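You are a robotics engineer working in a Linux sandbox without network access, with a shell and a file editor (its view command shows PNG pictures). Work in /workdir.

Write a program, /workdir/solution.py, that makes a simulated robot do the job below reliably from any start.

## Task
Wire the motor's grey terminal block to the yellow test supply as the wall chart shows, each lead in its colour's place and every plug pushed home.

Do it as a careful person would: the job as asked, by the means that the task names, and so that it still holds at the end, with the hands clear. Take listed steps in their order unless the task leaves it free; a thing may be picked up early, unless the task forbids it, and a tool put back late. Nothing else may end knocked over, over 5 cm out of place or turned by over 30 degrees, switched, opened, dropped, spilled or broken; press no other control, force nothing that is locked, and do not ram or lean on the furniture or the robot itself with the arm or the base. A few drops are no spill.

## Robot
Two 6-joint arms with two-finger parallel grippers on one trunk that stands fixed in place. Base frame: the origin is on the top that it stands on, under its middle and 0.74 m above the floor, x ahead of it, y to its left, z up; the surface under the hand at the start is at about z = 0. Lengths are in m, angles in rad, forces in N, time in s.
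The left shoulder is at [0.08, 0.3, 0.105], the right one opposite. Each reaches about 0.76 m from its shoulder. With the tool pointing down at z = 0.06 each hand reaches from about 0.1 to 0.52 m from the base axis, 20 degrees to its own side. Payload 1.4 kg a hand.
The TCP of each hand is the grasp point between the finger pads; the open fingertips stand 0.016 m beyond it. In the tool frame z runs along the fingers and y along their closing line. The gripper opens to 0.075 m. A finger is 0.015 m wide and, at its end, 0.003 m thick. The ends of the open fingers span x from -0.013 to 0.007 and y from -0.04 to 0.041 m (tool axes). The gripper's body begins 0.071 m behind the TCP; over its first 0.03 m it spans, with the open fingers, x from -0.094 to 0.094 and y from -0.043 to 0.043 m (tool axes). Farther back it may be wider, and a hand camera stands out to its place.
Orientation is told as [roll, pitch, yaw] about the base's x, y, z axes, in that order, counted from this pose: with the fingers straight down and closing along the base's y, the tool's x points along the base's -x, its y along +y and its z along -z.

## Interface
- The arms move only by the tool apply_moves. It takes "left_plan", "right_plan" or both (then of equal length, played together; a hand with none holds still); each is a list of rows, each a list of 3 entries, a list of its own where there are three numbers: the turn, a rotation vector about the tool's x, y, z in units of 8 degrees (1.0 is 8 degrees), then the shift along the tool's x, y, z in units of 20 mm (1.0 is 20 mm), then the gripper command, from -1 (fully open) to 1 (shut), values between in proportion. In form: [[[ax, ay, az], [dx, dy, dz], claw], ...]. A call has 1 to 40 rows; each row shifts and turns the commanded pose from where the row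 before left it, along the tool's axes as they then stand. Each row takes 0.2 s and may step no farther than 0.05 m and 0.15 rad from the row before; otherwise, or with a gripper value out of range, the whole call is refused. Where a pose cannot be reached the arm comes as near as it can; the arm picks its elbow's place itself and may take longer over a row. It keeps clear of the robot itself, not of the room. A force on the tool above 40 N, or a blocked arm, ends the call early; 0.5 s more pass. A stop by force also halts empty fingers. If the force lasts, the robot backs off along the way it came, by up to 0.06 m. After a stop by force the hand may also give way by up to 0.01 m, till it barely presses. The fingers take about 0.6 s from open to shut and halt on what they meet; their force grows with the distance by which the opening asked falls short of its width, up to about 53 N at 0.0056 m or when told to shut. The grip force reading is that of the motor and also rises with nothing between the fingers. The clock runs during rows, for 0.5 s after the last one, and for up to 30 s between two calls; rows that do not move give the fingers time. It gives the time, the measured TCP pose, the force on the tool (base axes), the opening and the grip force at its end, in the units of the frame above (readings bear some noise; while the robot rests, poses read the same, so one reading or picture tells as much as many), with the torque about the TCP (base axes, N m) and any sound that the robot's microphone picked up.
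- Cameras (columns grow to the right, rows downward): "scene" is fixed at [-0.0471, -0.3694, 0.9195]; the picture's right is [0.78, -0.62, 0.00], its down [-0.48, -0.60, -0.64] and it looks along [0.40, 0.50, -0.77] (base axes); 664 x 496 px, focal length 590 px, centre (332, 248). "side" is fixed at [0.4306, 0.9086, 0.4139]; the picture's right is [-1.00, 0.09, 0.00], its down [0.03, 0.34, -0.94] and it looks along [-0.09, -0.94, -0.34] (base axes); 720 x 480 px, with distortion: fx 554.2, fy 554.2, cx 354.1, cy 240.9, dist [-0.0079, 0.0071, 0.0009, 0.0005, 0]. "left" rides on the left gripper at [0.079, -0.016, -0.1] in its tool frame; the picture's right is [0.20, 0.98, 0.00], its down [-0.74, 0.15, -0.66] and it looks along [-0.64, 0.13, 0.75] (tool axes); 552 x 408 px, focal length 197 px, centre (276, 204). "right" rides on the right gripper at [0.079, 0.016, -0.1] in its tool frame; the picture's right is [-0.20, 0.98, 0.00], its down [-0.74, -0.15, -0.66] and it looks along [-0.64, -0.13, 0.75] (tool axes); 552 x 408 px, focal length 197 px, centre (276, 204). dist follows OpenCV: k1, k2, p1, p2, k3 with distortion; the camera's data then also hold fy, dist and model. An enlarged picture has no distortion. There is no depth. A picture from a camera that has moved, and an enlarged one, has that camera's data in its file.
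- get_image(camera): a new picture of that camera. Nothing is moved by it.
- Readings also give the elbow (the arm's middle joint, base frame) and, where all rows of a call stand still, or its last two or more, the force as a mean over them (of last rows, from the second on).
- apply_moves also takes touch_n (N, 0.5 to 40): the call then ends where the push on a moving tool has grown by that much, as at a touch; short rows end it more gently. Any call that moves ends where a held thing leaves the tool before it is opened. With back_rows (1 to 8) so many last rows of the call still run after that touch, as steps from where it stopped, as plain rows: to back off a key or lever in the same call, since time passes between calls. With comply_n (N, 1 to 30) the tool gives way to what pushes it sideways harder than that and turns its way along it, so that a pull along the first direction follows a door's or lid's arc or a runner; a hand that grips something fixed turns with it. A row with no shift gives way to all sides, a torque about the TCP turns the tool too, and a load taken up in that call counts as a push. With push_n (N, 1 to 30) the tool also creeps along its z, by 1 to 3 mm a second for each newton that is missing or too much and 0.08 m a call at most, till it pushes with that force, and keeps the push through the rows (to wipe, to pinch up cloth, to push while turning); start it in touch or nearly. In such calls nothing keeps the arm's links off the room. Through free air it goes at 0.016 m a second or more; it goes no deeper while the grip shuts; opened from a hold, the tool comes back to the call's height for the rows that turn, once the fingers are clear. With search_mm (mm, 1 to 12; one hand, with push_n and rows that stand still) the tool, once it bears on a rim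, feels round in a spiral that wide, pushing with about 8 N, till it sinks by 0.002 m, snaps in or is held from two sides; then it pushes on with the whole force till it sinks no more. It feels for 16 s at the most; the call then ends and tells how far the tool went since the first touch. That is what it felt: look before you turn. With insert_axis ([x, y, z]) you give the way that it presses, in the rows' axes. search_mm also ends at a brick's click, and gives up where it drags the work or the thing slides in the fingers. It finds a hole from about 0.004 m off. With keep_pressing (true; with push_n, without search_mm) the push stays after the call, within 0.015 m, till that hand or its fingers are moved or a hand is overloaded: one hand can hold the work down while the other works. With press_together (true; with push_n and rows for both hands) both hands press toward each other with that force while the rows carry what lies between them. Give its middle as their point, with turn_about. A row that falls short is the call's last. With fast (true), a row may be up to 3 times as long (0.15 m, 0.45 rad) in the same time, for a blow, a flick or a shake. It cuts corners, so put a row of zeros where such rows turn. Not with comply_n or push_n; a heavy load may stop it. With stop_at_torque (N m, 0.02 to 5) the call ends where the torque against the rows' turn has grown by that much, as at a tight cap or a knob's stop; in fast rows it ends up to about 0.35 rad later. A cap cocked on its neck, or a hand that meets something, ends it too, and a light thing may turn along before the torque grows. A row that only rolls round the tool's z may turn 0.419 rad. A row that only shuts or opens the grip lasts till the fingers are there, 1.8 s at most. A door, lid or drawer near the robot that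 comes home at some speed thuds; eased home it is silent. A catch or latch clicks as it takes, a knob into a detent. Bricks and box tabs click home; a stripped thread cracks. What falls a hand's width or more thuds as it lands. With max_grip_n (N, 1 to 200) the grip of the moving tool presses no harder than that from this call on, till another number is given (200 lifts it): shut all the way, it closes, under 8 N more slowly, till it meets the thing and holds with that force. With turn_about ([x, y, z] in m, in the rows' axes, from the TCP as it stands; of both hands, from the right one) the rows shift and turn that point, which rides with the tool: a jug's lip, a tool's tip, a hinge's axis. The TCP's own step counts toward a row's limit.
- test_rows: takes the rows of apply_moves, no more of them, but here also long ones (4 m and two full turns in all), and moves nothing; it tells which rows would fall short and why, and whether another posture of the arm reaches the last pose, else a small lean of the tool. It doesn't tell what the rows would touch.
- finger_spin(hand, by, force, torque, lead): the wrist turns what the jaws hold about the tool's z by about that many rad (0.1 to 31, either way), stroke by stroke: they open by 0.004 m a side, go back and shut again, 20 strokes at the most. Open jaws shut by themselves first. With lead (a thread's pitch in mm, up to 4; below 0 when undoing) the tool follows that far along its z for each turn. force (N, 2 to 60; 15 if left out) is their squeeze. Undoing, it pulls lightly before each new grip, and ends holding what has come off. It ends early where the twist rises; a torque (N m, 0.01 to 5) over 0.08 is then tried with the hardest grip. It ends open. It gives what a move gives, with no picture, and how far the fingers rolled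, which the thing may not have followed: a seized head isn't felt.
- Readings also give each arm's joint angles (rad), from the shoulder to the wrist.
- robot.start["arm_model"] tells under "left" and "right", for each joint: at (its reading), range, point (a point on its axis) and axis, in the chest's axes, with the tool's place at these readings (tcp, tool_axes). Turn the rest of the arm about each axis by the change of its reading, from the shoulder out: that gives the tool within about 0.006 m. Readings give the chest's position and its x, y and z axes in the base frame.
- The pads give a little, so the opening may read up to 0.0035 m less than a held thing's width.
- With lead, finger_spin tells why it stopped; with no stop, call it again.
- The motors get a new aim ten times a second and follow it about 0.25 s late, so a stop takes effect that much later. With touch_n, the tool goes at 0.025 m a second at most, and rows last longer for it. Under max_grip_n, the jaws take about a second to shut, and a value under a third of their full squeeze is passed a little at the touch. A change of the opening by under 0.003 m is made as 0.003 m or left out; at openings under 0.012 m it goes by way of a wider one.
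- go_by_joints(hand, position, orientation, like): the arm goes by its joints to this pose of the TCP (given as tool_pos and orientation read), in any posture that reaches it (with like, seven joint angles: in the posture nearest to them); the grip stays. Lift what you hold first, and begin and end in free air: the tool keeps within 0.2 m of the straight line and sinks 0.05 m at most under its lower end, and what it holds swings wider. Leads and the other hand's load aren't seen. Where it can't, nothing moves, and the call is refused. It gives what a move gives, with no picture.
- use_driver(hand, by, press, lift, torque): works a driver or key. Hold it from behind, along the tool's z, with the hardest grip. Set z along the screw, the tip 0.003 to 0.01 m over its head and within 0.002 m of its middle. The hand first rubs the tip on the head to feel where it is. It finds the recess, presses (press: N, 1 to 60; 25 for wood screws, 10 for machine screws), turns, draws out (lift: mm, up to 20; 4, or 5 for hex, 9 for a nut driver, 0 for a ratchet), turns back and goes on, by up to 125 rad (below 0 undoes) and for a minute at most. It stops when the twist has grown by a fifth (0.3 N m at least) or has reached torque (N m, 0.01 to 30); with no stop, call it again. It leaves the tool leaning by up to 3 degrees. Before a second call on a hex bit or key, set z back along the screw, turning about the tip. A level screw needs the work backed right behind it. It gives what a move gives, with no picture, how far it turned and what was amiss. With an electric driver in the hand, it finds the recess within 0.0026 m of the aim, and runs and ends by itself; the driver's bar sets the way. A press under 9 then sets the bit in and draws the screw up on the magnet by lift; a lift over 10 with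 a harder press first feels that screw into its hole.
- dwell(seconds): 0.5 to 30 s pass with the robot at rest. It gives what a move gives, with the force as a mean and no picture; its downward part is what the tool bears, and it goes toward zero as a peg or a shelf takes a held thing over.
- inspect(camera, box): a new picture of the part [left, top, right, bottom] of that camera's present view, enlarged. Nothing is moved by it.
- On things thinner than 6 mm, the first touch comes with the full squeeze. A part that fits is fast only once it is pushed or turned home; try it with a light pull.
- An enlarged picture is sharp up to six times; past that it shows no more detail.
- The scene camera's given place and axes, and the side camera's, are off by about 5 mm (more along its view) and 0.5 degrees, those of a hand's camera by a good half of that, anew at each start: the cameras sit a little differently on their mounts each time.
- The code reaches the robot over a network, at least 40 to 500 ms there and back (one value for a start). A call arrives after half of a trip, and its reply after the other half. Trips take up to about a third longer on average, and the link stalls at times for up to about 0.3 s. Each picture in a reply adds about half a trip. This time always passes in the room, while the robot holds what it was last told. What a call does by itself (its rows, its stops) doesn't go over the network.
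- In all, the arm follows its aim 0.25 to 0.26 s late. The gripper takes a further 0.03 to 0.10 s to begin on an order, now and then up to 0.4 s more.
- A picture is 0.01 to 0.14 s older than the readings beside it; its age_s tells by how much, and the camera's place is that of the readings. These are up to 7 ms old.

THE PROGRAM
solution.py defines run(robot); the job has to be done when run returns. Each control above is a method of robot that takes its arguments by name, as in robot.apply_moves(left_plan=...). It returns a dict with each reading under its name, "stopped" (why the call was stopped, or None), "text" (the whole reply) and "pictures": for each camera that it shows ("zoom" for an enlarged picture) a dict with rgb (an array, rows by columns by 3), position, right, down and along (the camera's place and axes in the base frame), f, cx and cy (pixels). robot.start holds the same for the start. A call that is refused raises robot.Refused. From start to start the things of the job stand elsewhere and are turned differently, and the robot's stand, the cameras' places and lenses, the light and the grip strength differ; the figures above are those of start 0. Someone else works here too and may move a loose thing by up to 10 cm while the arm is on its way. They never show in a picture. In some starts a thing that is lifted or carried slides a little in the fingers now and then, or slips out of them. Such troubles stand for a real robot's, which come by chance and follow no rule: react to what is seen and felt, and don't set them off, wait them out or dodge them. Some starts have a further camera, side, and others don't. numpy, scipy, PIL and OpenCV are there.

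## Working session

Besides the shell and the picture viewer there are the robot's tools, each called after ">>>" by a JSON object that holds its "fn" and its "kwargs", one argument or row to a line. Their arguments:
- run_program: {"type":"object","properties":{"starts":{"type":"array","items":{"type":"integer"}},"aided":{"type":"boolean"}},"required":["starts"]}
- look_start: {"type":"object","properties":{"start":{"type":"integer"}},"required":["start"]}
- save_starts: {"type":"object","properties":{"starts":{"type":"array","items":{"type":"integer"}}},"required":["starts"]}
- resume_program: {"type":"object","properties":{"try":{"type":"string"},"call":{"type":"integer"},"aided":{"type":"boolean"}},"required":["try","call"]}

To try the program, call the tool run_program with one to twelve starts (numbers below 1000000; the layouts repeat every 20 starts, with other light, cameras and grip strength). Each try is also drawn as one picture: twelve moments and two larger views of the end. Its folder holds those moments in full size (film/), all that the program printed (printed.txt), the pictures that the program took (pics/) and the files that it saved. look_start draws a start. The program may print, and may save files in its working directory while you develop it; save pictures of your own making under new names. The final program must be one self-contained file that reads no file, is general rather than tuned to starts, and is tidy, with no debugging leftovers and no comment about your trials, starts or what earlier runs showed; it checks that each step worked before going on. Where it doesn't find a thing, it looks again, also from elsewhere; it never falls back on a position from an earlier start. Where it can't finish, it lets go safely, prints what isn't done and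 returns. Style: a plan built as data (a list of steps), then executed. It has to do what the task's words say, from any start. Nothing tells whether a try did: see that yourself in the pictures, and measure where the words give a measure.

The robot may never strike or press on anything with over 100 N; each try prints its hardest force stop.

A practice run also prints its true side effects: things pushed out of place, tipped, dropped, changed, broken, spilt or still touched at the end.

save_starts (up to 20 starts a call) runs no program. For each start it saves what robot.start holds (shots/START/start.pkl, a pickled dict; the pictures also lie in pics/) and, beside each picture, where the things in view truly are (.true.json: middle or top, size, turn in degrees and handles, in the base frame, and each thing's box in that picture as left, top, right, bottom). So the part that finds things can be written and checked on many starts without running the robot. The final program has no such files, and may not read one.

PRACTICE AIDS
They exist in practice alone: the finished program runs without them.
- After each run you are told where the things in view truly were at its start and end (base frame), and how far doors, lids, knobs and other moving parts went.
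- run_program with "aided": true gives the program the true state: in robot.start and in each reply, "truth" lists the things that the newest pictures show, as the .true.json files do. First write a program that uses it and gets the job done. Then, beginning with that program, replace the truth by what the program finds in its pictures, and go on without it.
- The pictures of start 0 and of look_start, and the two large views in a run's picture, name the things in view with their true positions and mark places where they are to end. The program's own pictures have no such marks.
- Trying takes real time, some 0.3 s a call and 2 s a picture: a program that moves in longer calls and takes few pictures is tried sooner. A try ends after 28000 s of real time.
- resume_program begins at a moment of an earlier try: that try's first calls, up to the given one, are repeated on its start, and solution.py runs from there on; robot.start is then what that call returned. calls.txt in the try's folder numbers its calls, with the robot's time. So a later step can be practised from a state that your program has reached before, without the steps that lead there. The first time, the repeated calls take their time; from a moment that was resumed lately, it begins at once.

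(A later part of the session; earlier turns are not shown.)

```bash
cd /workdir; cat src/f_job.py src/e_bench.py
```

```text
# ---------------------------------------------------------------------------- looking around

SURVEY_BOXES = ((38, 0, 276, 176), (276, 0, 514, 176))


class Worker:
    """An arm with its camera: moves clear of things, looks, and calibrates itself."""

    def __init__(self, robot, hand):
        self.arm = Arm(robot, hand)
        self.camera = Camera(self.arm)
        self.bench = Bench(self.arm)
        self.sightings = []
        self.tips = self.white = self.tour = None
        self.load = np.zeros((0, 3))
        self.leads, self.guesses = {}, {}
        self.arm.reply = robot.dwell(seconds=0.5)
        self.arm.jump(self.arm.joints())

    def room(self, q, opening=None, layer=0.04):
        """The distance of the hand and its load from the solids and from a layer of loose things."""
        place, axes = self.arm.forward(q)
        points = np.concatenate([self.arm.outline(q, self.arm.opening if opening is None else opening),
                                 place[..., None, :] + self.load @ np.swapaxes(axes, -1, -2)], -2)
        return np.minimum(self.bench.clearance(points), points[..., 2].min(-1) - layer)

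    def travel(self, goal, step=0.04):
        """Go to the goal through free air: arching over what is in the way, swinging round early or late."""
        arm, start, best = self.arm, self.arm.aim, None
        wanted = min(0.03, self.room(start) - 0.002, self.room(goal) - 0.002)
        least = min(0.04, arm.margin(start), arm.margin(goal))
        share, arch = np.linspace(0, 1, 5)[:, None], np.array([0, 1, 1, 1, 0])[:, None]
        detours = product((0, 0.08, 0.16, 0.3, -0.1), (0, 0.15, 0.3, 0.5), (0, 0.5, -0.5))
        for rise, outward, early in sorted(detours, key=np.linalg.norm):
            shares = np.clip(share + early * (1 - np.abs(2 * share - 1)) * [1, -1, -1, -1, -1, -1], 0, 1)
            knots = start + shares * (goal - start) - arch * [0, rise, outward, 0, 0, 0]
            way = np.linspace(knots[:-1], knots[1:], 4, endpoint=False)
            lack = max(wanted - self.room(way).min(), 0) + max(least - arm.margin(way).min(), 0) / 4
            if best is None or lack < best[0] - 1e-4:
                best = lack, knots
            if lack < 1e-4:
                break
        if best[0] > 0.02:
            raise Trouble('there is no free way')
        arm.play(arm.through(*best[1][1:], step=step) + [goal])
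        if np.linalg.norm(arm.pose()[0] - arm.forward(goal)[0]) > 0.04:
            raise Snag('the hand is held back')

    def viewpoints(self, target, distance, rows=(80, 120)):
        """Joints from which the target shows in the free part of the picture, and the lines of sight."""
        roll, pitch, swing, row = grid(np.radians(np.arange(-90, 91, 22.5)), np.radians(np.arange(-60, 31, 10)),
                                       np.radians([-20, 0, 20]), rows)
        offset, turned = self.camera.mount()
        slopes = self.camera.whole.slopes(stack(WIDTH / 2, row))
        sight = unit(stack(slopes[:, 0], slopes[:, 1], 1.0)) @ turned.T
        axes = turn(2, heading(target - self.arm.base)) @ turn(1, pitch) @ turn(0, swing) @ turn(2, roll) @ HANG
        q = self.arm.inverse(target - apply(axes, offset + distance * sight), axes)
        sights = apply(axes, sight)
        usable = (self.arm.margin(q) > 0.08) & (sights[:, 2] < -0.65)
        usable[usable] = self.room(q[usable]) > 0.02
        return q[usable], sights[usable]

    def approach(self, q, shift, stop=0.0):
        """Travel to q shifted by so much, and come in straight until stop is left of the way."""
        near = self.arm.shifted(q, unit(shift) * stop)
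        path = self.arm.line(near, shift - unit(shift) * stop)
        self.travel(path[-1])
        self.arm.glide(path[::-1])

    def look_at(self, target, distance, sight=-UP, square=0.0, unlike=()):
        """Bring the camera to see the target, as nearly along this line of sight as it can.

        With square, the picture's width is kept across the bench; unlike are lines of sight to keep
        away from. Returns the line of sight, or None if it did not get there.
        """
        around = target + np.vstack([0.015 * level(np.arange(6) * np.pi / 3), 0 * UP]) + 0.002 * UP
        for stretch in (1, 1.25, 1.5, 2):
            q, sights = self.viewpoints(target, distance * stretch)
            if not len(q):
                continue
            eyes, axes = self.camera.pose(q)
            hidden = self.bench.hides(eyes[:, None], around).mean(-1)
            cost = (np.linalg.norm(sights - sight, axis=1) + 0.15 * np.linalg.norm(q - self.arm.aim, axis=1)
                    + square * np.abs(axes[:, 0, 0]) + 4 * hidden)
            for other in unlike:
                cost += 3 * np.maximum(0.6 - np.linalg.norm(sights - other, axis=1), 0)
            for best in np.argsort(cost)[:9:4]:
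                with suppress(Trouble):
                    self.travel(q[best])
                    return sights[best]
        return None

    def look_around(self, target, half_height, count=3):
        """Enlarged views of the target from different sides."""
        self.arm.grip(0)
        views, sights = [], []
        for angle in heading(target - self.arm.base) + np.arange(count) * 2 * np.pi / count:
            sight = self.look_at(target, 0.2, unit(0.4 * level(angle) - UP), unlike=sights)
            if sight is not None:
                sights.append(sight)
                views.append(self.camera.zoom(target, half_height))
        return views

    def find_row(self, row, guesses):
        """Look at the guessed places until the whole row of sockets is seen."""
        for guess in guesses:
            for aside in (0, 0.4, -0.4):
                if self.look_at(np.r_[guess[:2], row.top], 0.22, unit(np.array([0.5, aside, -1])), square=2) is None:
                    break
                view = self.camera.take((96, 0, 456, 266))
                points = dark_spots(view, row.top, row.radius)
                around = points[:, None] + 0.012 * level(np.arange(12) * np.pi / 6)
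                _, green, blue = np.moveaxis(sample(blur(view.rgb, 1), view.project(around)), -1, 0)
                yellow = np.sum(blue < 0.6 * green, axis=1) >= 3
                points = points[yellow == (row is self.bench.supply)]
                gaps = np.linalg.norm(points[:, None] - points, axis=2)
                points = points[(np.abs(gaps - row.pitch) < 0.25 * row.pitch).any(1)]
                if not len(points):
                    continue
                points, guess = points[np.argsort(-points[:, 1])], points.mean(0)
                steps = np.diff(points, axis=0)
                if len(points) == row.count and np.abs(steps - steps.mean(0)).max() < 0.2 * row.pitch:
                    row.pose = np.r_[guess, heading(steps.mean(0))]
                    return self.sight_rows(view, whole=True)
        raise Trouble('the sockets are not found')

    def find_sockets(self):
        """Find the supply's sockets where the scene camera shows yellow or else in a sweep, then the block's."""
        arm, supply = self.arm, self.bench.supply
        scene = View(arm.robot.get_image(camera='scene')['pictures']['scene'])
        self.find_row(supply, yellow_things(scene) + [arm.base + 0.35 * level(angle) for angle in (0, 0.7, -0.7)])
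        self.find_row(self.bench.block, [supply.pose[:3] + step * level(supply.pose[3]) for step in (0.245, 0.2, 0.3)])

    def sight_rows(self, view, whole=False):
        """Note the sockets and holes that show where they are known, or with whole, the rows that show in full."""
        view = self.camera.placed(view)
        for row in self.bench.rows():
            spots = dark_spots(view, row.top, row.radius)
            for shift in spots - row.pose[:3] if whole else [0 * UP]:
                pairs = np.argwhere(distance_matrix(row.points() + shift, spots) < 0.3 * row.pitch)
                if not whole or len(pairs) == row.count and np.linalg.norm(shift) < 1.5 * row.pitch:
                    self.sightings += [(row, place, view.read, view.slopes(view.project(spots[k]))) for place, k in pairs]

    def adjust(self):
        """Fit the joints' errors, the camera's mount and the rows to all sightings."""
        arm, camera, rows = self.arm, self.camera, self.bench.rows()
        owners, places, reads, slopes = zip(*self.sightings)
        firsts = np.cumsum([0] + [row.count for row in rows])
        index = [firsts[rows.index(row)] + place for row, place in zip(owners, places)]
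        reads, slopes = np.array(reads), np.array(slopes)
        spread = np.r_[0.002, [0.05] * 5, [0.01] * 4, [0.003] * 3, [0.006] * 3]
        usual = np.r_[USUAL_ERRORS, np.zeros(6)]
        before = np.array([row.pose for row in rows])
        before[:, 2] = [row.top for row in rows]

        def misses(x):
            poses = x[16:].reshape(-1, 4)
            points = np.vstack([row.points(pose) for row, pose in zip(rows, poses)])[index]
            place, axes = camera.pose(reads + arm.error(reads, x[:10]), x[10:16])
            local = np.einsum('ni,nij->nj', points - place, axes)
            parts = [(local[:, :2] - slopes * local[:, 2:]) / 0.0006, (x[:16] - usual) / spread,
                     (poses - before) / [0.05, 0.05, 0.0004, 0.3]]
            if self.tips is not None:
                offset, turned = camera.mount(x[10:16])
                local = (FINGERTIPS - offset) @ turned
                parts.append((local[:, :2] - self.tips * local[:, 2:]) / 0.0003)
            return np.concatenate([part.ravel() for part in parts])

        guess = np.r_[arm.errors, camera.errors, before.ravel()]
        x = least_squares(misses, guess, loss='soft_l1', f_scale=2, x_scale=0.01).x
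        asked = arm.aim - arm.error(arm.aim - arm.error(arm.aim))
        arm.errors, camera.errors = x[:10], x[10:16]
        arm.aim = asked + arm.error(asked)
        for row, pose in zip(rows, x[16:].reshape(-1, 4)):
            row.pose = pose
        return 0.0006 * np.median(np.abs(misses(x)[:slopes.size]))

    def calibrate(self):
        """See the sockets from many postures, and the fingertips with them."""
        targets = [self.bench.socket(name) for name in ('N', 'F2', 'B2')]
        options = np.vstack([self.viewpoints(target, distance, rows=(100,))[0]
                             for target in targets for distance in (0.18, 0.25)])
        chosen = [self.arm.aim]
        for _ in range(12):
            gaps = np.linalg.norm((options[:, None] - np.array(chosen)) * [2, 1, 1, 1, 1, 0.5], axis=2)
            chosen.append(options[np.argmax(gaps.min(1))])
        views, left = [], chosen[1:]
        while left:
            with suppress(Trouble):
                self.travel(left.pop(np.argmin([np.abs(q - self.arm.aim).max() for q in left])))
                views.append(self.camera.take(WIDE_BOX))
                self.sight_rows(views[-1], whole=True)
                self.adjust()
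        self.tips = fingertips(views)
        for _ in range(2):
            self.adjust()
            self.sightings = []
            for view in views:
                self.sight_rows(view)
            if len({sighting[:2] for sighting in self.sightings}) < len(SOCKETS):
                raise Trouble('not all sockets are seen')
        if self.adjust() > 0.0015:
            raise Trouble('the pictures of the sockets do not agree')
        self.white = self.bench.white([self.camera.placed(view) for view in views])

    def survey_poses(self, ground):
        """A few postures from which all these points on the bench are seen well."""
        arm = self.arm
        yaw, out, high, pitch, roll = grid(np.radians(np.arange(-135, 136, 15)), np.arange(0.1, 0.5, 0.08),
                                           (0.14, 0.2), np.radians([-45, -25, 0, 20]), np.radians([-80, 0, 80]))
        q = arm.inverse(arm.base + out[:, None] * level(yaw) + np.outer(high, UP),
                        turn(2, yaw) @ turn(1, pitch) @ turn(2, roll) @ HANG)
        q = q[arm.margin(q) > 0.08]
        q = q[self.room(q, 0) > 0.035]
        place, axes = self.camera.pose(q)
        way = ground - place[:, None]
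        local = way @ axes
        pixels = self.camera.whole.centre + self.camera.whole.focal * local[..., :2] / np.maximum(local[..., 2:], 1e-3)
        seen = (np.abs(pixels - [276, 88]) < [225, 78]).all(-1) & (local[..., 2] > 0)
        seen &= ~self.bench.hides(place[:, None], ground)
        quality = seen * np.clip((-unit(way)[..., 2] - 0.5) / 0.25, 0, 1) * np.clip((0.45 - local[..., 2]) / 0.12, 0, 1)
        poses, covered = [], np.zeros(len(ground))
        while True:
            gains = np.maximum(quality - covered, 0).sum(1)
            if gains.max() < 0.015 * len(ground):
                return sorted(poses, key=lambda joints: joints[0])
            poses.append(q[np.argmax(gains)])
            covered = np.maximum(covered, quality[np.argmax(gains)])

    def survey(self):
        """Look over the bench; note where the leads lie and, the likeliest first, where plugs may."""
        bench = self.bench
        if self.tour is None:
            ground = bench.middle() + stack(*grid(np.arange(-0.22, 0.22, 0.025), np.arange(-0.38, 0.36, 0.025)), 0.005)
            self.tour = self.survey_poses(ground[bench.space(ground) > 0.01])
        if abs(self.tour[-1][0] - self.arm.aim[0]) < abs(self.tour[0][0] - self.arm.aim[0]):
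            self.tour.reverse()
        self.arm.jump(self.arm.aim)
        self.arm.grip(0)
        views = []
        for q in self.tour:
            with suppress(Trouble):
                self.travel(q)
                views += [self.camera.take(box) for box in SURVEY_BOXES]
        paints = [paint(view, self.white, view.focal / 0.27) for view in views]
        for colour in COLOURS:
            lead, fits = [], []
            for view, masks in zip(views, paints):
                rows, columns = np.nonzero(blur(masks[colour], 1.5)[::4, ::4] > 0.75)
                points = view.at_height(4.0 * stack(columns, rows), 0.004)
                lead.append(points[self.seen_well(view, points)])
                points = lumps(view, masks[colour], 0.008, 0.0038, 0.011)
                fits += [fit_plug([view], [masks[colour]], point) for point in points[self.seen_well(view, points)]]
            self.leads[colour] = np.unique(np.round(np.vstack(lead) / 0.004), axis=0) * 0.004
            self.guesses[colour] = []
            for plug, quality, sure in sorted(fits, key=lambda fit: -fit[1] - 0.05 * min(fit[2], 2)):
                if quality > 0.55 and all(np.linalg.norm((plug.middle - other)[:2]) > 0.018
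                                          for other in self.guesses[colour]):
                    self.guesses[colour].append(plug.middle)
        return views, paints

    def seen_well(self, view, points):
        steep = unit(view.place - points)[:, 2] > 0.5
        return steep & self.bench.on_bench(points) & self.bench.shows(view, points)

    def find_racks(self):
        """Find the wooden racks in a survey, and take their holes into the calibration."""
        views, paints = self.survey()
        bench, masks = self.bench, [blur(masks['wood'], 2) for masks in paints]
        points = [lumps(view, mask, RACK_TOP, 0.008, 0.025) for view, mask in zip(views, masks)]
        points = np.vstack([some[self.seen_well(view, some)] for view, some in zip(views, points)])
        fits = []
        while len(points):
            fits.append(fit_rack(views, masks, points[0]))
            pose = fits[-1][0]
            points = points[1:][Solid(pose, pose[3], RACK_LENGTH, RACK_WIDTH, RACK_TOP).distance(points[1:]) > 0.02]
        for pose, quality in sorted(fits, key=lambda fit: -fit[1]):
            if quality > 0.68 and all(np.linalg.norm(pose[:2] - rack.pose[:2]) > 0.1 for rack in bench.racks):
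                bench.racks.append(Row(4, RACK_PITCH, RACK_TOP, RACK_HOLE))
                bench.racks[-1].pose = pose
        for rack in bench.racks:
            for view in self.look_around(rack.pose[:3], 0.075, count=4):
                self.sight_rows(view)
        self.adjust()
        for rack in bench.racks:
            rack.proven = len({place for row, place, *_ in self.sightings if row is rack}) > 1
        if not any(rack.proven for rack in bench.racks):
            raise Trouble('no rack is found')

    def withdraw(self):
        self.travel(rest_pose(self.arm, 0))


def yellow_things(view):
    """Roughly where the view shows yellow things on the bench, the largest first."""
    hue, saturation, value = cv2.split(cv2.cvtColor(cv2.GaussianBlur(view.rgb, (0, 0), 1), cv2.COLOR_RGB2HSV))
    yellow = np.uint8((hue >= 17) & (hue <= 35) & (saturation > 150) & (value > 60))
    _, _, stats, middles = cv2.connectedComponentsWithStats(cv2.morphologyEx(yellow, cv2.MORPH_OPEN, np.ones((5, 5))))
    points = view.at_height(middles[1:][np.argsort(-stats[1:, cv2.CC_STAT_AREA])], 0.7 * SUPPLY_TOP)
    return [point for point in points if 0.2 < point[0] < 0.6 and abs(point[1]) < 0.8]


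def rest_pose(arm, yaw):
    """The joints with the hand drawn back and up, turned so far to its own side."""
    yaw *= arm.side
    return arm.inverse(arm.base + 0.22 * level(yaw) + 0.2 * UP, turn(2, yaw) @ turn(1, -0.4) @ HANG)


# ---------------------------------------------------------------------------- the bench

class Row:
    """Evenly spaced sockets or holes, counted from the left. The pose is x, y, z and heading."""

    def __init__(self, count, pitch, top, radius):
        self.count, self.pitch, self.top, self.radius = count, pitch, top, radius
        self.pose, self.proven = None, False

    def points(self, pose=None):
        pose = self.pose if pose is None else pose
        return pose[:3] + np.outer(self.pitch * (np.arange(self.count) - (self.count - 1) / 2), level(pose[3]))

    def solid(self, length, before, behind):
        """The box around the row: so long, and reaching so far to the robot and away from it."""
        middle = self.pose[:3] + level(self.pose[3] + np.pi / 2) * (behind - before) / 2
        return Solid(middle, self.pose[3], length, before + behind, self.pose[2])


class Solid:
    """An upright box that stands on the bench."""

    def __init__(self, middle, angle, length, width, top):
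        self.middle, self.axes = np.r_[middle[:2], top / 2], turn(2, angle)
        self.half = np.array([length, width, top]) / 2

    def distance(self, points):
        beyond = np.abs((points - self.middle) @ self.axes) - self.half
        return np.linalg.norm(np.maximum(beyond, 0), axis=-1) + np.minimum(beyond.max(-1), 0)

    def hides(self, eye, points):
        """Whether the box lies between the eye and each of the points."""
        start, way = (eye - self.middle) @ self.axes, (points - eye) @ self.axes + 1e-9
        near, far = (-self.half - start) / way, (self.half - start) / way
        enter, leave = np.minimum(near, far).max(-1), np.maximum(near, far).min(-1)
        return (enter < leave) & (enter < 1) & (leave > 0)


class Bench:
    """What stands fixed around the arm."""

    def __init__(self, arm):
        self.supply = Row(3, SOCKET_PITCH, SUPPLY_TOP, DISC_RADIUS)
        self.block = Row(5, SOCKET_PITCH, BLOCK_TOP, DISC_RADIUS)
        self.racks = []
        self.plugged = {}
        self.body = [Solid(arm.base, 0, 0.08, 0.08, 0.16), Solid(np.array([-0.2, 0]), 0, 0.49, 0.09, 0.5)]
        self.other_arm = Solid(arm.base * [1, -1, 1], 0, 0.2, 0.2, 0.45)

    def rows(self):
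        return [row for row in (self.supply, self.block, *self.racks) if row.pose is not None]

    def socket(self, name):
        return np.vstack([self.supply.points(), self.block.points()])[SOCKETS.index(name)]

    def white(self, views):
        """The tint that the grey block's top has in these views."""
        top = self.block.points()[:, None] + 0.013 * level(np.arange(8) * np.pi / 4)
        values = np.concatenate([sample(tints(view.rgb), view.project(top), np.nan) for view in views]).reshape(-1, 3)
        return np.median(values[values[:, 2] < np.log(235), :2], axis=0)

    def boxes(self):
        """The idle arm, the supply, the block, the motor, the wall and the rear of the next workplace."""
        solids = [self.other_arm]
        if self.supply.pose is not None:
            solids.append(self.supply.solid(0.147, 0.045, 0.04))
        if self.block.pose is not None:
            middle, angle = self.block.pose[:3], self.block.pose[3]
            ahead = level(angle + np.pi / 2)
            solids += [self.block.solid(0.23, 0.045, 0.04),
                       Solid(middle + 0.15 * ahead, angle, 0.2, 0.16, 0.135),
                       Solid(middle + 0.37 * ahead, angle, 2.0, 0.2, 1.0),
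                       Solid(middle + 0.17 * ahead + 0.54 * level(angle), angle, 0.6, 0.2, 0.3)]
        return solids

    def solids(self):
        plugs = [Solid(self.socket(name), 0, 0.018, 0.018, self.socket(name)[2] + BODY_LENGTH)
                 for name in self.plugged]
        racks = [rack.solid(RACK_LENGTH, RACK_WIDTH / 2, RACK_WIDTH / 2) for rack in self.racks]
        return self.boxes() + racks + plugs

    def clearance(self, points):
        """The least distance of each set of points from the solids."""
        return np.min([solid.distance(points).min(-1) for solid in self.solids()], axis=0)

    def space(self, points):
        """The distance of each point from the solids and from the robot's body."""
        return np.min([solid.distance(points) for solid in self.body + self.solids()], axis=0)

    def front(self):
        """The level way from the sockets toward the robot."""
        return level(self.block.pose[3] - np.pi / 2)

    def middle(self):
        """The middle of the open part of the bench before the sockets."""
        return (self.supply.pose[:3] + self.block.pose[:3]) / 2 * [1, 1, 0] + 0.16 * self.front()

    def on_bench(self, points):
        """Which of the points lie in that open part."""
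        local = (points - self.middle()) @ turn(2, heading(self.front()))
        return (np.abs(local[..., :2]) < [0.24, 0.4]).all(-1) & np.all(
            [solid.distance(points) > 0 for solid in self.body + self.boxes()], 0)

    def hides(self, eye, points):
        return np.any([solid.hides(eye, points) for solid in self.body + self.solids()], 0)

    def shows(self, view, points):
        """Which of the points lie in the view's picture with no fixed thing before them."""
        pixels = view.project(points)
        inside = ((pixels > 0) & (pixels < np.array(view.rgb.shape[1::-1]) - 1)).all(-1)
        return inside & ~np.any([solid.hides(view.place, points) for solid in self.body + self.boxes()], 0)


def fit_rack(views, masks, guess):
    """The pose of the rack that the wood masks show near the guess, and how well it fits."""
    along, across = np.linspace(-0.06, 0.06, 7), np.array([-0.006, 0.006])
    edge = np.r_[[(x, side * RACK_WIDTH / 2, 0) for x in along for side in (-1, 1)],
                 [(side * RACK_LENGTH / 2, y, 0) for y in across for side in (-1, 1, -1, 1)]]
    ways = np.trunc(edge / [RACK_LENGTH / 2, RACK_WIDTH / 2, 1] * 1.001)

    def score(x):
        inner, outer = (stack(x[:, 0], x[:, 1], RACK_TOP)[:, None] + (edge + step * ways) @ turn(2, -x[:, 2])
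                        for step in (-0.004, 0.004))
        steps = np.array([sample(mask, view.project(inner), np.nan) - np.minimum(*(
            sample(mask, view.project(outer * [1, 1, level]), np.nan) for level in (0, 1)))
            for view, mask in zip(views, masks)])
        return (np.nansum(steps, 0) / np.maximum(np.isfinite(steps).sum(0), 1)).mean(-1)

    angle, shift = grid(np.radians(np.arange(0, 180, 6)), np.arange(-0.07, 0.071, 0.01))
    best, quality = search(score, np.c_[guess[:2] + shift[:, None] * level(angle)[:, :2], angle], [0.005, 0.005, 0.05])
    return np.r_[best[:2], RACK_TOP, best[2]], quality
```

```bash
cd /workdir; for s in 36 37 38 40 41 42 43; do python3 summ.py 022_start$s; done; ls runs/022_start39 runs/022_start39/film; cat harness.py
```

```text
== 022_start36
 S
[79 t132 p40] black F2: e e PICK@93(203,402,6 c0.34 o0.026 t90 X) w12.2 92 P20g9 25 INS@129 26 26 25 * DONE
[165 t265 p57] black B1: S e PICK@201(179,45,6 c1.77 o0.021 t-75) w11.7 -76 P16g9 18 INS@233 17 18 18 * DONE
[266 t421 p89] green E: e PICK@273(217,-8,6 c0.34 o0.026 t90) w12.0 92 P16g10 21 INS@313 22 21 22 * DONE
[355 t548 p103] blue N: e e PICK@369(325,-3,6 c0.85 o0.026 t105 X) w11.7 108 P16g9 20 INS@401 21 20 20 * DONE
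[440 t675 p120] brown F1: e PICK@447(289,7,6 c0.55 o0.026 t98) w12.0 97 P16g9 20 INS@479 21 21 COVERED SWEEP 21 21 COVERED SWEEP 21 21 COVERED SWEEP 21 21 21 * DONE
[573 t865 p148] brown L: S e PICK@609(258,377,6 c2.07 o0.021 t-90) w12.0 -92 P16g9 15 INS@642 15 15 15 * DONE
[675 t1010 p180] blue B2: e PICK@682(297,428,10 c0.28 o0.026 t68) w11.5 52 P28g10 !!@709 pivot the arm stopped: stopped in row 3 (left hand): the held thing le;
[712 t1067 p185] blue B2: e S e PICK@755(201,382,12 c0.94 o0.026 t-53) w11.7 -6? P28g10 -62? P16g9 38 INS@806 12 !!@812 insert the socket is out of reach;
[818 t1230 p215] blue B2: e e S e PICK@868(195,209,6 c2.13 o0.026 t-90) w12.0 -98 P16g9 14 P28g9 26 INS@919 26 26 26 * DONE
[956 t1439 p254] green FR: e S e FETCH@999(331,46,6) w2.8
[1019 t1543 p278] green FR: e PICK@1026(290,155,6 c0.35 o0.026 t90 X) w12.0 91 P36g10 28 INS@1060 27 28 27 * 27 * DONE CHECK(-0.4 0.79) CHECK(-1.4 0.84) CHECK(-2.1 0.86) CHECK(-2.6 0.86) CHECK(-2.8 0.70) CHECK(-1.2 0.66) CHECK(-2.6 0.71) CHECK(-1.8 0.87) END t1749
== 022_start37
 S
[88 t165 p44] black F2: e e PICK@102(194,371,6 c2.02 o0.021 t-90) w12.2 -90 P16g10 18 INS@139 18 18 17 * 18 * DONE
[196 t343 p64] black B1: S e PICK@232(188,-8,6 c0.35 o0.026 t90 X) w12.0 93 P24g10 28 INS@267 26 29 28 * 28 * DONE
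[325 t550 p99] green E: e e S e PICK@375(273,185,6 c0.34 o0.026 t90) w12.1 89 P16g10 19 INS@414 19 19 19 * DONE
[452 t754 p137] blue N: e e PICK@466(292,-12,6 c0.35 o0.026 t90) w12.0 47 P16g10 21 INS@500 21 21 COVERED SWEEP 21 22 COVERED SWEEP 21 22 COVERED SWEEP 21 22 22 * DONE
[591 t981 p168] brown F1: e e PICK@605(263,-141,6 c0.56 o0.026 t90) w11.8 97 P16g10 18 INS@639 18 18 18 * DONE
[675 t1122 p185] brown L: S e FETCH@711(138,228,6) w3.0
[727 t1217 p206] brown L: e PICK@734(271,76,9 c0.79 o0.026 t-53) w11.8 -33 P16g10 14 INS@769 14 13 14 * 13 * DONE
[827 t1370 p223] blue B2: e PICK@834(313,377,6 c1.40 o0.021 t-75) w12.0 -74 P16g10 17 P28g10 26 INS@886 28 28 29 * DONE
[930 t1538 p238] green FR: e S e PICK@973(201,-16,6 c0.38 o0.026 t90) w12.0 90 P36g10 38 INS@1008 38 38 38 * 38 * DONE CHECK(-1.0 0.83) CHECK(-1.9 0.83) CHECK(-1.5 0.82) CHECK(-2.0 0.81) CHECK(-2.4 0.77) CHECK(-2.9 0.71) CHECK(-2.2 0.74) CHECK(-0.8 0.90) END t1832
== 022_start38
 S
[67 t85 p34] black F2: e e PICK@81(172,698,14 c0.31 o0.026 t82) w12.2 80 P16g8 19 INS@113 19 19 20 * 20 * DONE
[165 t217 p54] black B1: S e FETCH@198(194,289,6) !!@210 close_on the arm stopped: stopped in row 1 (left hand): the held thing;
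[213 t276 p73] black B1: e S e FETCH@253(192,289,6) c w2.3
[277 t370 p99] black B1: e S e e e e FETCH@332() c c w0.0 !!@361 fetch the lead is not between the fingers;
[364 t518 p132] black B1: e e S e PICK@411(400,153,6 c1.19 o0.026 t105 X) w12.0 104 P16g8 17 INS@449 17 18 18 * DONE
[484 t678 p168] green E: e PICK@491(241,410,6 c0.77 o0.026 t-75) w12.2 -76 P16g8 16 INS@527 16 16 16 * DONE
[565 t785 p182] blue N: e PICK@572(291,681,6 c0.77 o0.026 t-75) w12.0 -75 P16g8 11 P24g8 13 P24g8 14 INS@643 14 14 14 * DONE
[682 t938 p198] brown F1: e PICK@689(135,391,13 c0.60 o0.026 t60) w12.0 58 P16g8 22 INS@723 23 23 23 * 23 * DONE
[782 t1057 p215] brown L: S e PICK@815(81,568,15 c0.31 o0.026 t75) w11.7 74 P28g8 28 INS@848 31 31 31 * 31 * 31 * 31 * 31 *~ DONE
[949 t1273 p256] blue B2: e PICK@956(314,314,6 c0.56 o0.026 t98) w12.0 100 P16g9 16 INS@991 17 17 17 * DONE
[1026 t1374 p270] green FR: e PICK@1033(70,505,15 c0.44 o0.026 t68) w12.0 62 P16g9 23 INS@1066 24 22 24 * DONE CHECK(0.7 0.85) CHECK(-1.1 0.87) CHECK(-0.9 0.72) CHECK(-1.5 0.89) CHECK(0.5 0.71) CHECK(-1.2 0.65) CHECK(-0.9 0.93) CHECK(0.2 0.91) END t1536
== 022_start40
 S
[84 t141 p43] black F2: e PICK@91(158,-52,6 c1.21 o0.026 t-90) w15.6 !!@104 pick the plug is not between the fingers;
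[107 t183 p47] black F2: e e PICK@121(145,357,6 c0.39 o0.026 t82) w12.2 81 P16g9 17 INS@155 18 18 18 * DONE
[196 t315 p64] black B1: S e PICK@235(152,-14,6 c0.35 o0.026 t90) w12.0 92 P20g9 21 INS@267 21 21 21 * 21 * DONE
[330 t509 p101] green E: e PICK@346(148,29,6 c0.34 o0.026 t90) w12.0 93 P16g8 14 INS@380 14 14 14 * DONE
[414 t630 p119] blue N: e e S e PICK@473(128,133,6 c0.35 o0.026 t90) w12.2 87 P16g9 20 INS@505 20 20 20 * DONE
[545 t821 p159] brown F1: e e S e e FETCH@605(180,-90,6) w3.1 !!@618 fetch the arm stopped: stopped in row 6 (left hand): the held thing le;
[621 t953 p191] brown F1: e e S e e FETCH@681(176,-93,6) w3.1
[697 t1081 p223] brown F1: e PICK@704(205,71,13 c0.56 o0.026 t-75) w11.7 -77 P16g8 22 INS@739 22 22 22 * 22 * 21 * DONE
[823 t1241 p243] brown L: S e PICK@862(183,-19,6 c0.34 o0.026 t90) w12.0 92 P16g9 15 INS@894 15 15 15 * DONE
[935 t1404 p277] blue B2: e S e FETCH@981(289,315,6) w3.1
[1000 t1505 p303] blue B2: e PICK@1016(258,34,6 c2.96 o0.026 t90) w12.0 94 P24g8 22 INS@1047 22 22 22 * 22 * 22 * 22 * 22 * 22 * DONE
[1192 t1750 p336] green FR: e PICK@1199(118,128,6 c0.87 o0.026 t-90) w12.2 -92 P16g9 13 P32g9 25 INS@1251 24 24 24 * 24 * DONE CHECK(-0.4 0.80) CHECK(0.6 0.82) CHECK(-1.1 0.77) CHECK(-1.2 0.90) CHECK(-1.9 0.68) CHECK(-1.2 0.70) CHECK(-0.5 0.87) CHECK(0.3 0.88) END t1986
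== 022_start41
 S
[76 t112 p38] black F2: e PICK@83(164,214,6 c0.87 o0.026 t-90) w12.2 -91 P16g11 14 INS@116 15 16 15 * DONE
[151 t218 p52] black B1: S e FETCH@184(149,310,6) c w2.5
[211 t303 p75] black B1: e S e PICK@251(205,177,6 c0.44 o0.026 t90) w11.8 90 P24g9 24 INS@286 24 24 24 * DONE
[326 t456 p108] green E: e e PICK@340(231,-16,6 c0.35 o0.026 t90) w11.8 88? P16g10 13 INS@374 13 13 13 * 13 * DONE
[430 t592 p128] blue N: e e S e e PICK@484(272,195,6 c3.01 o0.026 t90) w11.8 90 P16g10 18 INS@519 18 18 18 * DONE
[558 t768 p167] brown F1: e e PICK@572(48,167,6 c0.59 o0.026 t68) !!@575 pick the arm stopped: out of reach;
[578 t803 p173] brown F1: e PICK@585(187,-176,11 c1.84 o0.026 t105) w11.8 110 P16g10 17 INS@620 17 18 COVERED SWEEP 17 17 COVERED SWEEP 17 17 COVERED SWEEP 17 17 17 * DONE
[710 t967 p201] brown L: S e PICK@743(98,140,6 c0.34 o0.026 t90) w12.2 92 P16g10 12 INS@775 12 12 COVERED SWEEP 12 12 12 * DONE
[825 t1119 p236] blue B2: e PICK@832(330,170,6 c2.72 o0.021 t98) w13.5 -36 P16g10 !!@852 pivot the arm stopped: stopped in row 3 (left hand): the held thing le;
[855 t1174 p241] blue B2: S e PICK@888(312,271,18 c1.91 o0.026 t-53) w12.0 -56 P16g10 13 P28g10 30 INS@940 29 29 29 * 29 *~ DONE
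[997 t1365 p275] green FR: e S e FETCH@1037(252,366,6) w3.0
[1054 t1461 p297] green FR: e S e FETCH@1103() c w2.9
[1136 t1582 p327] green FR: e S e PICK@1176(249,202,6 c3.54 o0.021 t-90) w12.0 -92 P16g10 15 P36g10 36 INS@1227 37 36 37 * 37 * DONE CHECK(-1.0 0.82) CHECK(-2.2 0.80) CHECK(-2.8 0.83) CHECK(-2.2 0.66) CHECK(-1.7 0.71) CHECK(-0.4 0.71) CHECK(-2.6 0.73) CHECK(-2.4 0.85) END t1834
== 022_start42
 S
[79 t121 p40] black F2: e e PICK@93(114,512,6 c0.35 o0.026 t90) w12.2 90 P16g8 21 INS@127 20 21 20 * 19 * DONE
[179 t256 p60] black B1: S e FETCH@215(319,674,6) w3.0
[232 t337 p81] black B1: e e S e PICK@282(268,450,14 c1.52 o0.021 t-75) w11.8 -79 P16g8 16 INS@315 16 16 16 * 16 * DONE
[369 t505 p122] green E: e e PICK@383(153,458,6 c0.34 o0.026 t90) w12.2 86 P20g8 23 INS@417 23 23 23 * 23 * DONE
[470 t646 p142] blue N: e PICK@477(152,536,6 c0.77 o0.026 t-75) w11.8 -76 P16g9 14 INS@509 14 14 14 * DONE
[552 t754 p156] brown F1: e e PICK@566(242,692,6 c0.76 o0.026 t-75) w11.8 -74 P16g8 15 INS@600 15 15 15 * 15 * DONE
[659 t897 p176] brown L: S e PICK@695(255,326,13 c0.39 o0.026 t-68) w11.8 -68 P16g8 15 P32g8 29 INS@746 28 28 28 * 28 * DONE
[807 t1087 p212] blue B2: e S e FETCH@850(154,314,6) c w3.3
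[876 t1194 p240] blue B2: e S e PICK@919(194,440,15 c0.72 o0.026 t105) w11.8 116 P16 !!@935 plan_pivot no rack can be reached to turn the plug on;
[941 t1290 p266] blue B2: e PICK@948(160,506,6 c0.35 o0.026 t90) w11.8 86 P16g9 16 INS@979 18 18 18 * DONE
[1013 t1384 p280] green FR: e S e PICK@1056(188,359,6 c0.99 o0.026 t-90) w12.2 -91 P16g8 14 INS@1089 13 13 13 * DONE CHECK(-1.2 0.81) CHECK(-1.3 0.85) CHECK(-1.0 0.68) CHECK(-1.7 0.89) CHECK(-0.7 0.74) CHECK(-1.0 0.72) CHECK(-0.1 0.86) CHECK(0.4 0.90) END t1590
== 022_start43
 S
[79 t124 p40] black F2: e PICK@86(177,298,6 c0.47 o0.026 t75) w12.0 76 P16g10 12 INS@117 12 12 12 * 11 * DONE
[177 t242 p57] black B1: S e FETCH@213(357,147,6) c w2.5
[239 t344 p82] black B1: e e S e FETCH@298(222,38,6) c w2.2
[325 t477 p117] black B1: e S e PICK@368(162,31,6 c0.77 o0.026 t-75) w12.0 -74 P16g10 14 INS@407 14 14 13 * 13 * DONE
[462 t656 p155] green E: e e S e e FETCH@519(127,364,6) c w2.5
[547 t789 p189] green E: e e PICK@561(200,-44,15 c0.94 o0.026 t-82) w12.0 -81? P16g10 18 INS@595 17 17 17 * DONE
[633 t899 p206] blue N: e e PICK@647(320,86,6 c0.61 o0.026 t98) w11.8 101 P16g10 15 INS@681 16 16 15 * DONE
[716 t1015 p223] brown F1: e PICK@723(263,109,6 c1.17 o0.021 t-75) w12.0 -75 P16g10 15 INS@756 15 15 15 * DONE
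[794 t1118 p237] brown L: S e PICK@830(272,501,6 c0.34 o0.026 t90) w12.0 82 P16g10 20 INS@864 22 22 22 * 22 * 21 * 22 * DONE
[963 t1320 p278] blue B2: e S e FETCH@1006(333,465,6) w3.2
[1024 t1422 p302] blue B2: e PICK@1031(205,163,6 c0.80 o0.026 t60) w0.5 !!@1046 pick the plug is not between the fingers;
[1049 t1459 p306] blue B2: e PICK@1065(204,189,6 c0.69 o0.026 t60) w13.0 41 INS@1085 60 60 60 * 63 * 62 * !!@1175 press the arm stopped: stopped in row 7 (left hand): the arm was block;
[1181 t1626 p329] blue B2: e PICK@1188(256,127,14 c1.92 o0.021 t-75) w12.0 -69? P16g10 17 INS@1221 17 17 17 * DONE
[1257 t1730 p343] green FR: e S e PICK@1300(186,48,6 c0.77 o0.026 t-75) w12.0 -75? P16g10 16 INS@1335 16 16 16 * 16 * DONE CHECK(-0.5 0.77) CHECK(-1.1 0.88) CHECK(-1.4 0.86) CHECK(-1.8 0.90) CHECK(-1.7 0.73) CHECK(-1.1 0.72) CHECK(-0.6 0.87) CHECK(-0.7 0.92) END t1962
runs/022_start39:
calls.pkl
calls.txt
dev.txt
film
film.png
fits.pkl
pics
printed.txt
solution.py

runs/022_start39/film:
00_0s.png
01_71s.png
02_121s.png
03_249s.png
04_476s.png
05_730s.png
06_904s.png
07_1234s.png
08_1684s.png
09_2183s.png
10_2421s.png
11_2697s.png
"""dev only: log every call, replay logs"""
import pickle, time, glob, json, os, sys, traceback
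import numpy as np
np.set_printoptions(precision=4,suppress=True,linewidth=170)
class Logged:
    def __init__(s,robot):
        s._r=robot; s.start=robot.start; s.Refused=robot.Refused; s._f=open('calls.pkl','wb'); s.n=0; s.t=robot.start['t']; s.truth={}
        s.txt=open('dev.txt','w'); pickle.dump(('start',{},robot.start),s._f); s.pics=0; s.last=robot.start; s.wall={}; s.t0=time.time()
    def say(s,*a): print('[%d t%.0f p%d]'%(s.n,s.t,s.pics),*a,file=s.txt,flush=True)
    def __getattr__(s,name):
        def call(**kw):
            s.n+=1
            t0=time.time()
            try: r=getattr(s._r,name)(**kw); s.wall[name]=s.wall.get(name,0)+time.time()-t0
            except s.Refused as e:
                s.say('REFUSED',name,e); raise
            s.t=r.get('t',s.t); slim=dict(r); s.last=r
            if r.get('pictures') and name=='get_image': slim['pictures']={}
            elif r.get('pictures'):
                slim['pictures']={k:{a:b for a,b in v.items() if a!='rgb'} for k,v in r['pictures'].items()}; s.pics+=1
            pickle.dump((name,kw,slim),s._f); s._f.flush()
            extra=[l for l in r.get('text','').split('\n') if l and not l.startswith(('stops so far','t:','left_','right_','chest','left joints','right joints'))]
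            if extra and name not in('inspect','get_image'): s.say('  !',name,extra)
            return r
        return call
def load(run):
    out=[]
    with open(run+'/calls.pkl','rb') as f:
        while True:
            try: out.append(pickle.load(f))
            except EOFError: return out
def pic_files(run,calls):
    fs=sorted(glob.glob(run+'/pics/*_zoom.png'),key=lambda p:int(os.path.basename(p).split('_')[0]))
    n=sum(c[0]=='inspect' for c in calls)
    return fs[len(fs)-n:]
class Replay:
    class Refused(Exception): pass
    def __init__(s,run):
        s.calls=load(run); s.start=s.calls[0][2]; s.n=0; s.files=pic_files(run,s.calls); s.pics=0; s.t=0
    def say(s,*a): print('[%d t%.0f p%d]'%(s.n,s.t,s.pics),*a)
    def __getattr__(s,name):
        def call(**kw):
            import cv2
            s.n+=1; nm,k,r=s.calls[s.n]; assert nm==name,(s.n,nm,name)
            if name=='inspect':
                r=dict(r); r['pictures']={'zoom':dict(r['pictures']['zoom'],rgb=cv2.imread(s.files[s.pics])[...,::-1].copy())}; s.pics+=1
            s.t=r.get('t',s.t); s.last=r
            return r
        return call
def brief(v):
    n=type(v).__name__
    if n=='Plug':
        if v.boss is None: return 'Held(a%.1f rear%s tip%s)'%(np.degrees(np.arctan2(v.axis[0],v.axis[2])),(v.along(0)*1e3).round(1),(v.tip()*1e3).round(1))
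        return 'Plug(%s ax%s boss%s)'%((v.middle*1e3).round(0),v.axis.round(2),v.boss.round(1))
    if n=='Grasp': return 'Grasp(c%.2f o%.3f t%.0f)'%(v.cost,v.opening,np.degrees(v.tilt))
    if n=='Find': return 'Find(%s %s%s)'%(brief(v.plug),brief(v.grasp),' CROSSED'*int(v.crossed))
    if n=='View': return 'V%s'%getattr(v,'no','')
    if isinstance(v,(tuple,list)): return '('+' '.join(brief(x) for x in v[:5])+')'
    if isinstance(v,np.ndarray): return str(v.round(4)) if v.size<=6 else '.'
    if isinstance(v,float): return '%.4g'%v
    if isinstance(v,dict): return '.'
    return str(v)
def trace(G,robot):
    """log calls of the program's main functions; keep what the fits saw in fits.pkl"""
    depth=[0]; fits=open('fits.pkl','wb') if isinstance(robot,Logged) else None
    def wrap(owner,name,method,enter=False):
        get=owner.get if isinstance(owner,dict) else lambda n:getattr(owner,n,None)
        f=get(name)
        if f is None: return
        def g(*a,**k):
            b=a[1:] if method else a
            quiet=name=='fit_plug' and len(a[0])<2
            if enter: robot.say(' '*depth[0]+'>',name,brief(b))
            depth[0]+=1
            try: r=f(*a,**k)
            except G['Trouble'] as e:
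                if not getattr(e,'told',0): robot.say(' '*depth[0]+'TROUBLE in',name,e); e.told=1
                raise
            except Exception as e:
                if not getattr(e,'told',0): robot.say('TROUBLE BUG',name,repr(e),traceback.format_exc()); e.told=1
                raise
            finally: depth[0]-=1
            if quiet: return r
            extra=''
            if name in('trim','nod'): extra='at %s'%((a[0].place_of(a[1])-(a[2] if name=='trim' else [0,0,a[2]]))*1e3).round(1); b=()
            if name=='press': extra='tip %s F %s'%(((a[0].arm.place_of(a[0].held.tip())-a[1])*1e3).round(1),a[0].arm.reading('ft_force')); b=a[3:]
            if name=='settle': extra='bias %s off %s'%((a[0].bias*1e3).round(),((a[0].aim-a[1])*1e3).round()); b=()
            if name=='loosen': extra=a[0].arm.reading('gripper_force')
            if name=='plan_pivot': r0=r; extra='at %s in %s'%(r[1][:2].round(2),r[2][:2].round()); robot.say(' '*depth[0]+name,extra); return r
            if not enter or r is not None and name!='survey': robot.say(' '*depth[0]+name,'' if enter else brief(b),'->',brief(r),extra)
            if name=='survey': robot.say({c:(np.array(v)[:4,:2]*1e3).round().astype(int).tolist() if v else [] for c,v in a[0].guesses.items()})
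            if name=='insert': robot.say('DONE',b[0])
            if name=='find_racks': robot.say([x.pose for x in a[0].bench.rows()],a[0].arm.errors,a[0].camera.errors)
            if fits and name in('fit_plug','refit_plug','fit_held','fit_socket'):
                vs=a[0] if isinstance(a[0],list) else [a[0]]
                r0=r[0] if name=='fit_socket' else (r[0].middle,r[0].axis,r[0].boss)
                pickle.dump((name,[(v.no,v.place,v.axes) for v in vs],r0,r[1]),fits); fits.flush()
            return r
        if isinstance(owner,dict): owner[name]=g
        else: setattr(owner,name,g)
    take=G['Camera'].take
    def take2(s,box):
        v=take(s,box); v.no=robot.pics-1; return v
    G['Camera'].take=take2
    for n in('fit_plug','refit_plug','fit_held','fit_socket','fit_standing'): wrap(G,n,False)
    for n in('trim','nod','settle'): wrap(G['Arm'],n,True)
    for n in('press','close_on','loosen','plan_pivot','covered','stands_home'): wrap(G['Wirer'],n,True)
    for n in('seek','withdraw','find_sockets','find_row','calibrate','find_racks','survey','examine','pick','pivot','turn_upright','insert','fetch','plan_pinch','lay_down','check','sweep','recover','wire','peck'): wrap(G['Wirer'],n,True,True)
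    G['PREPARATION'][:]=[getattr(G['Wirer'],f.__name__) for f in G['PREPARATION']]
```

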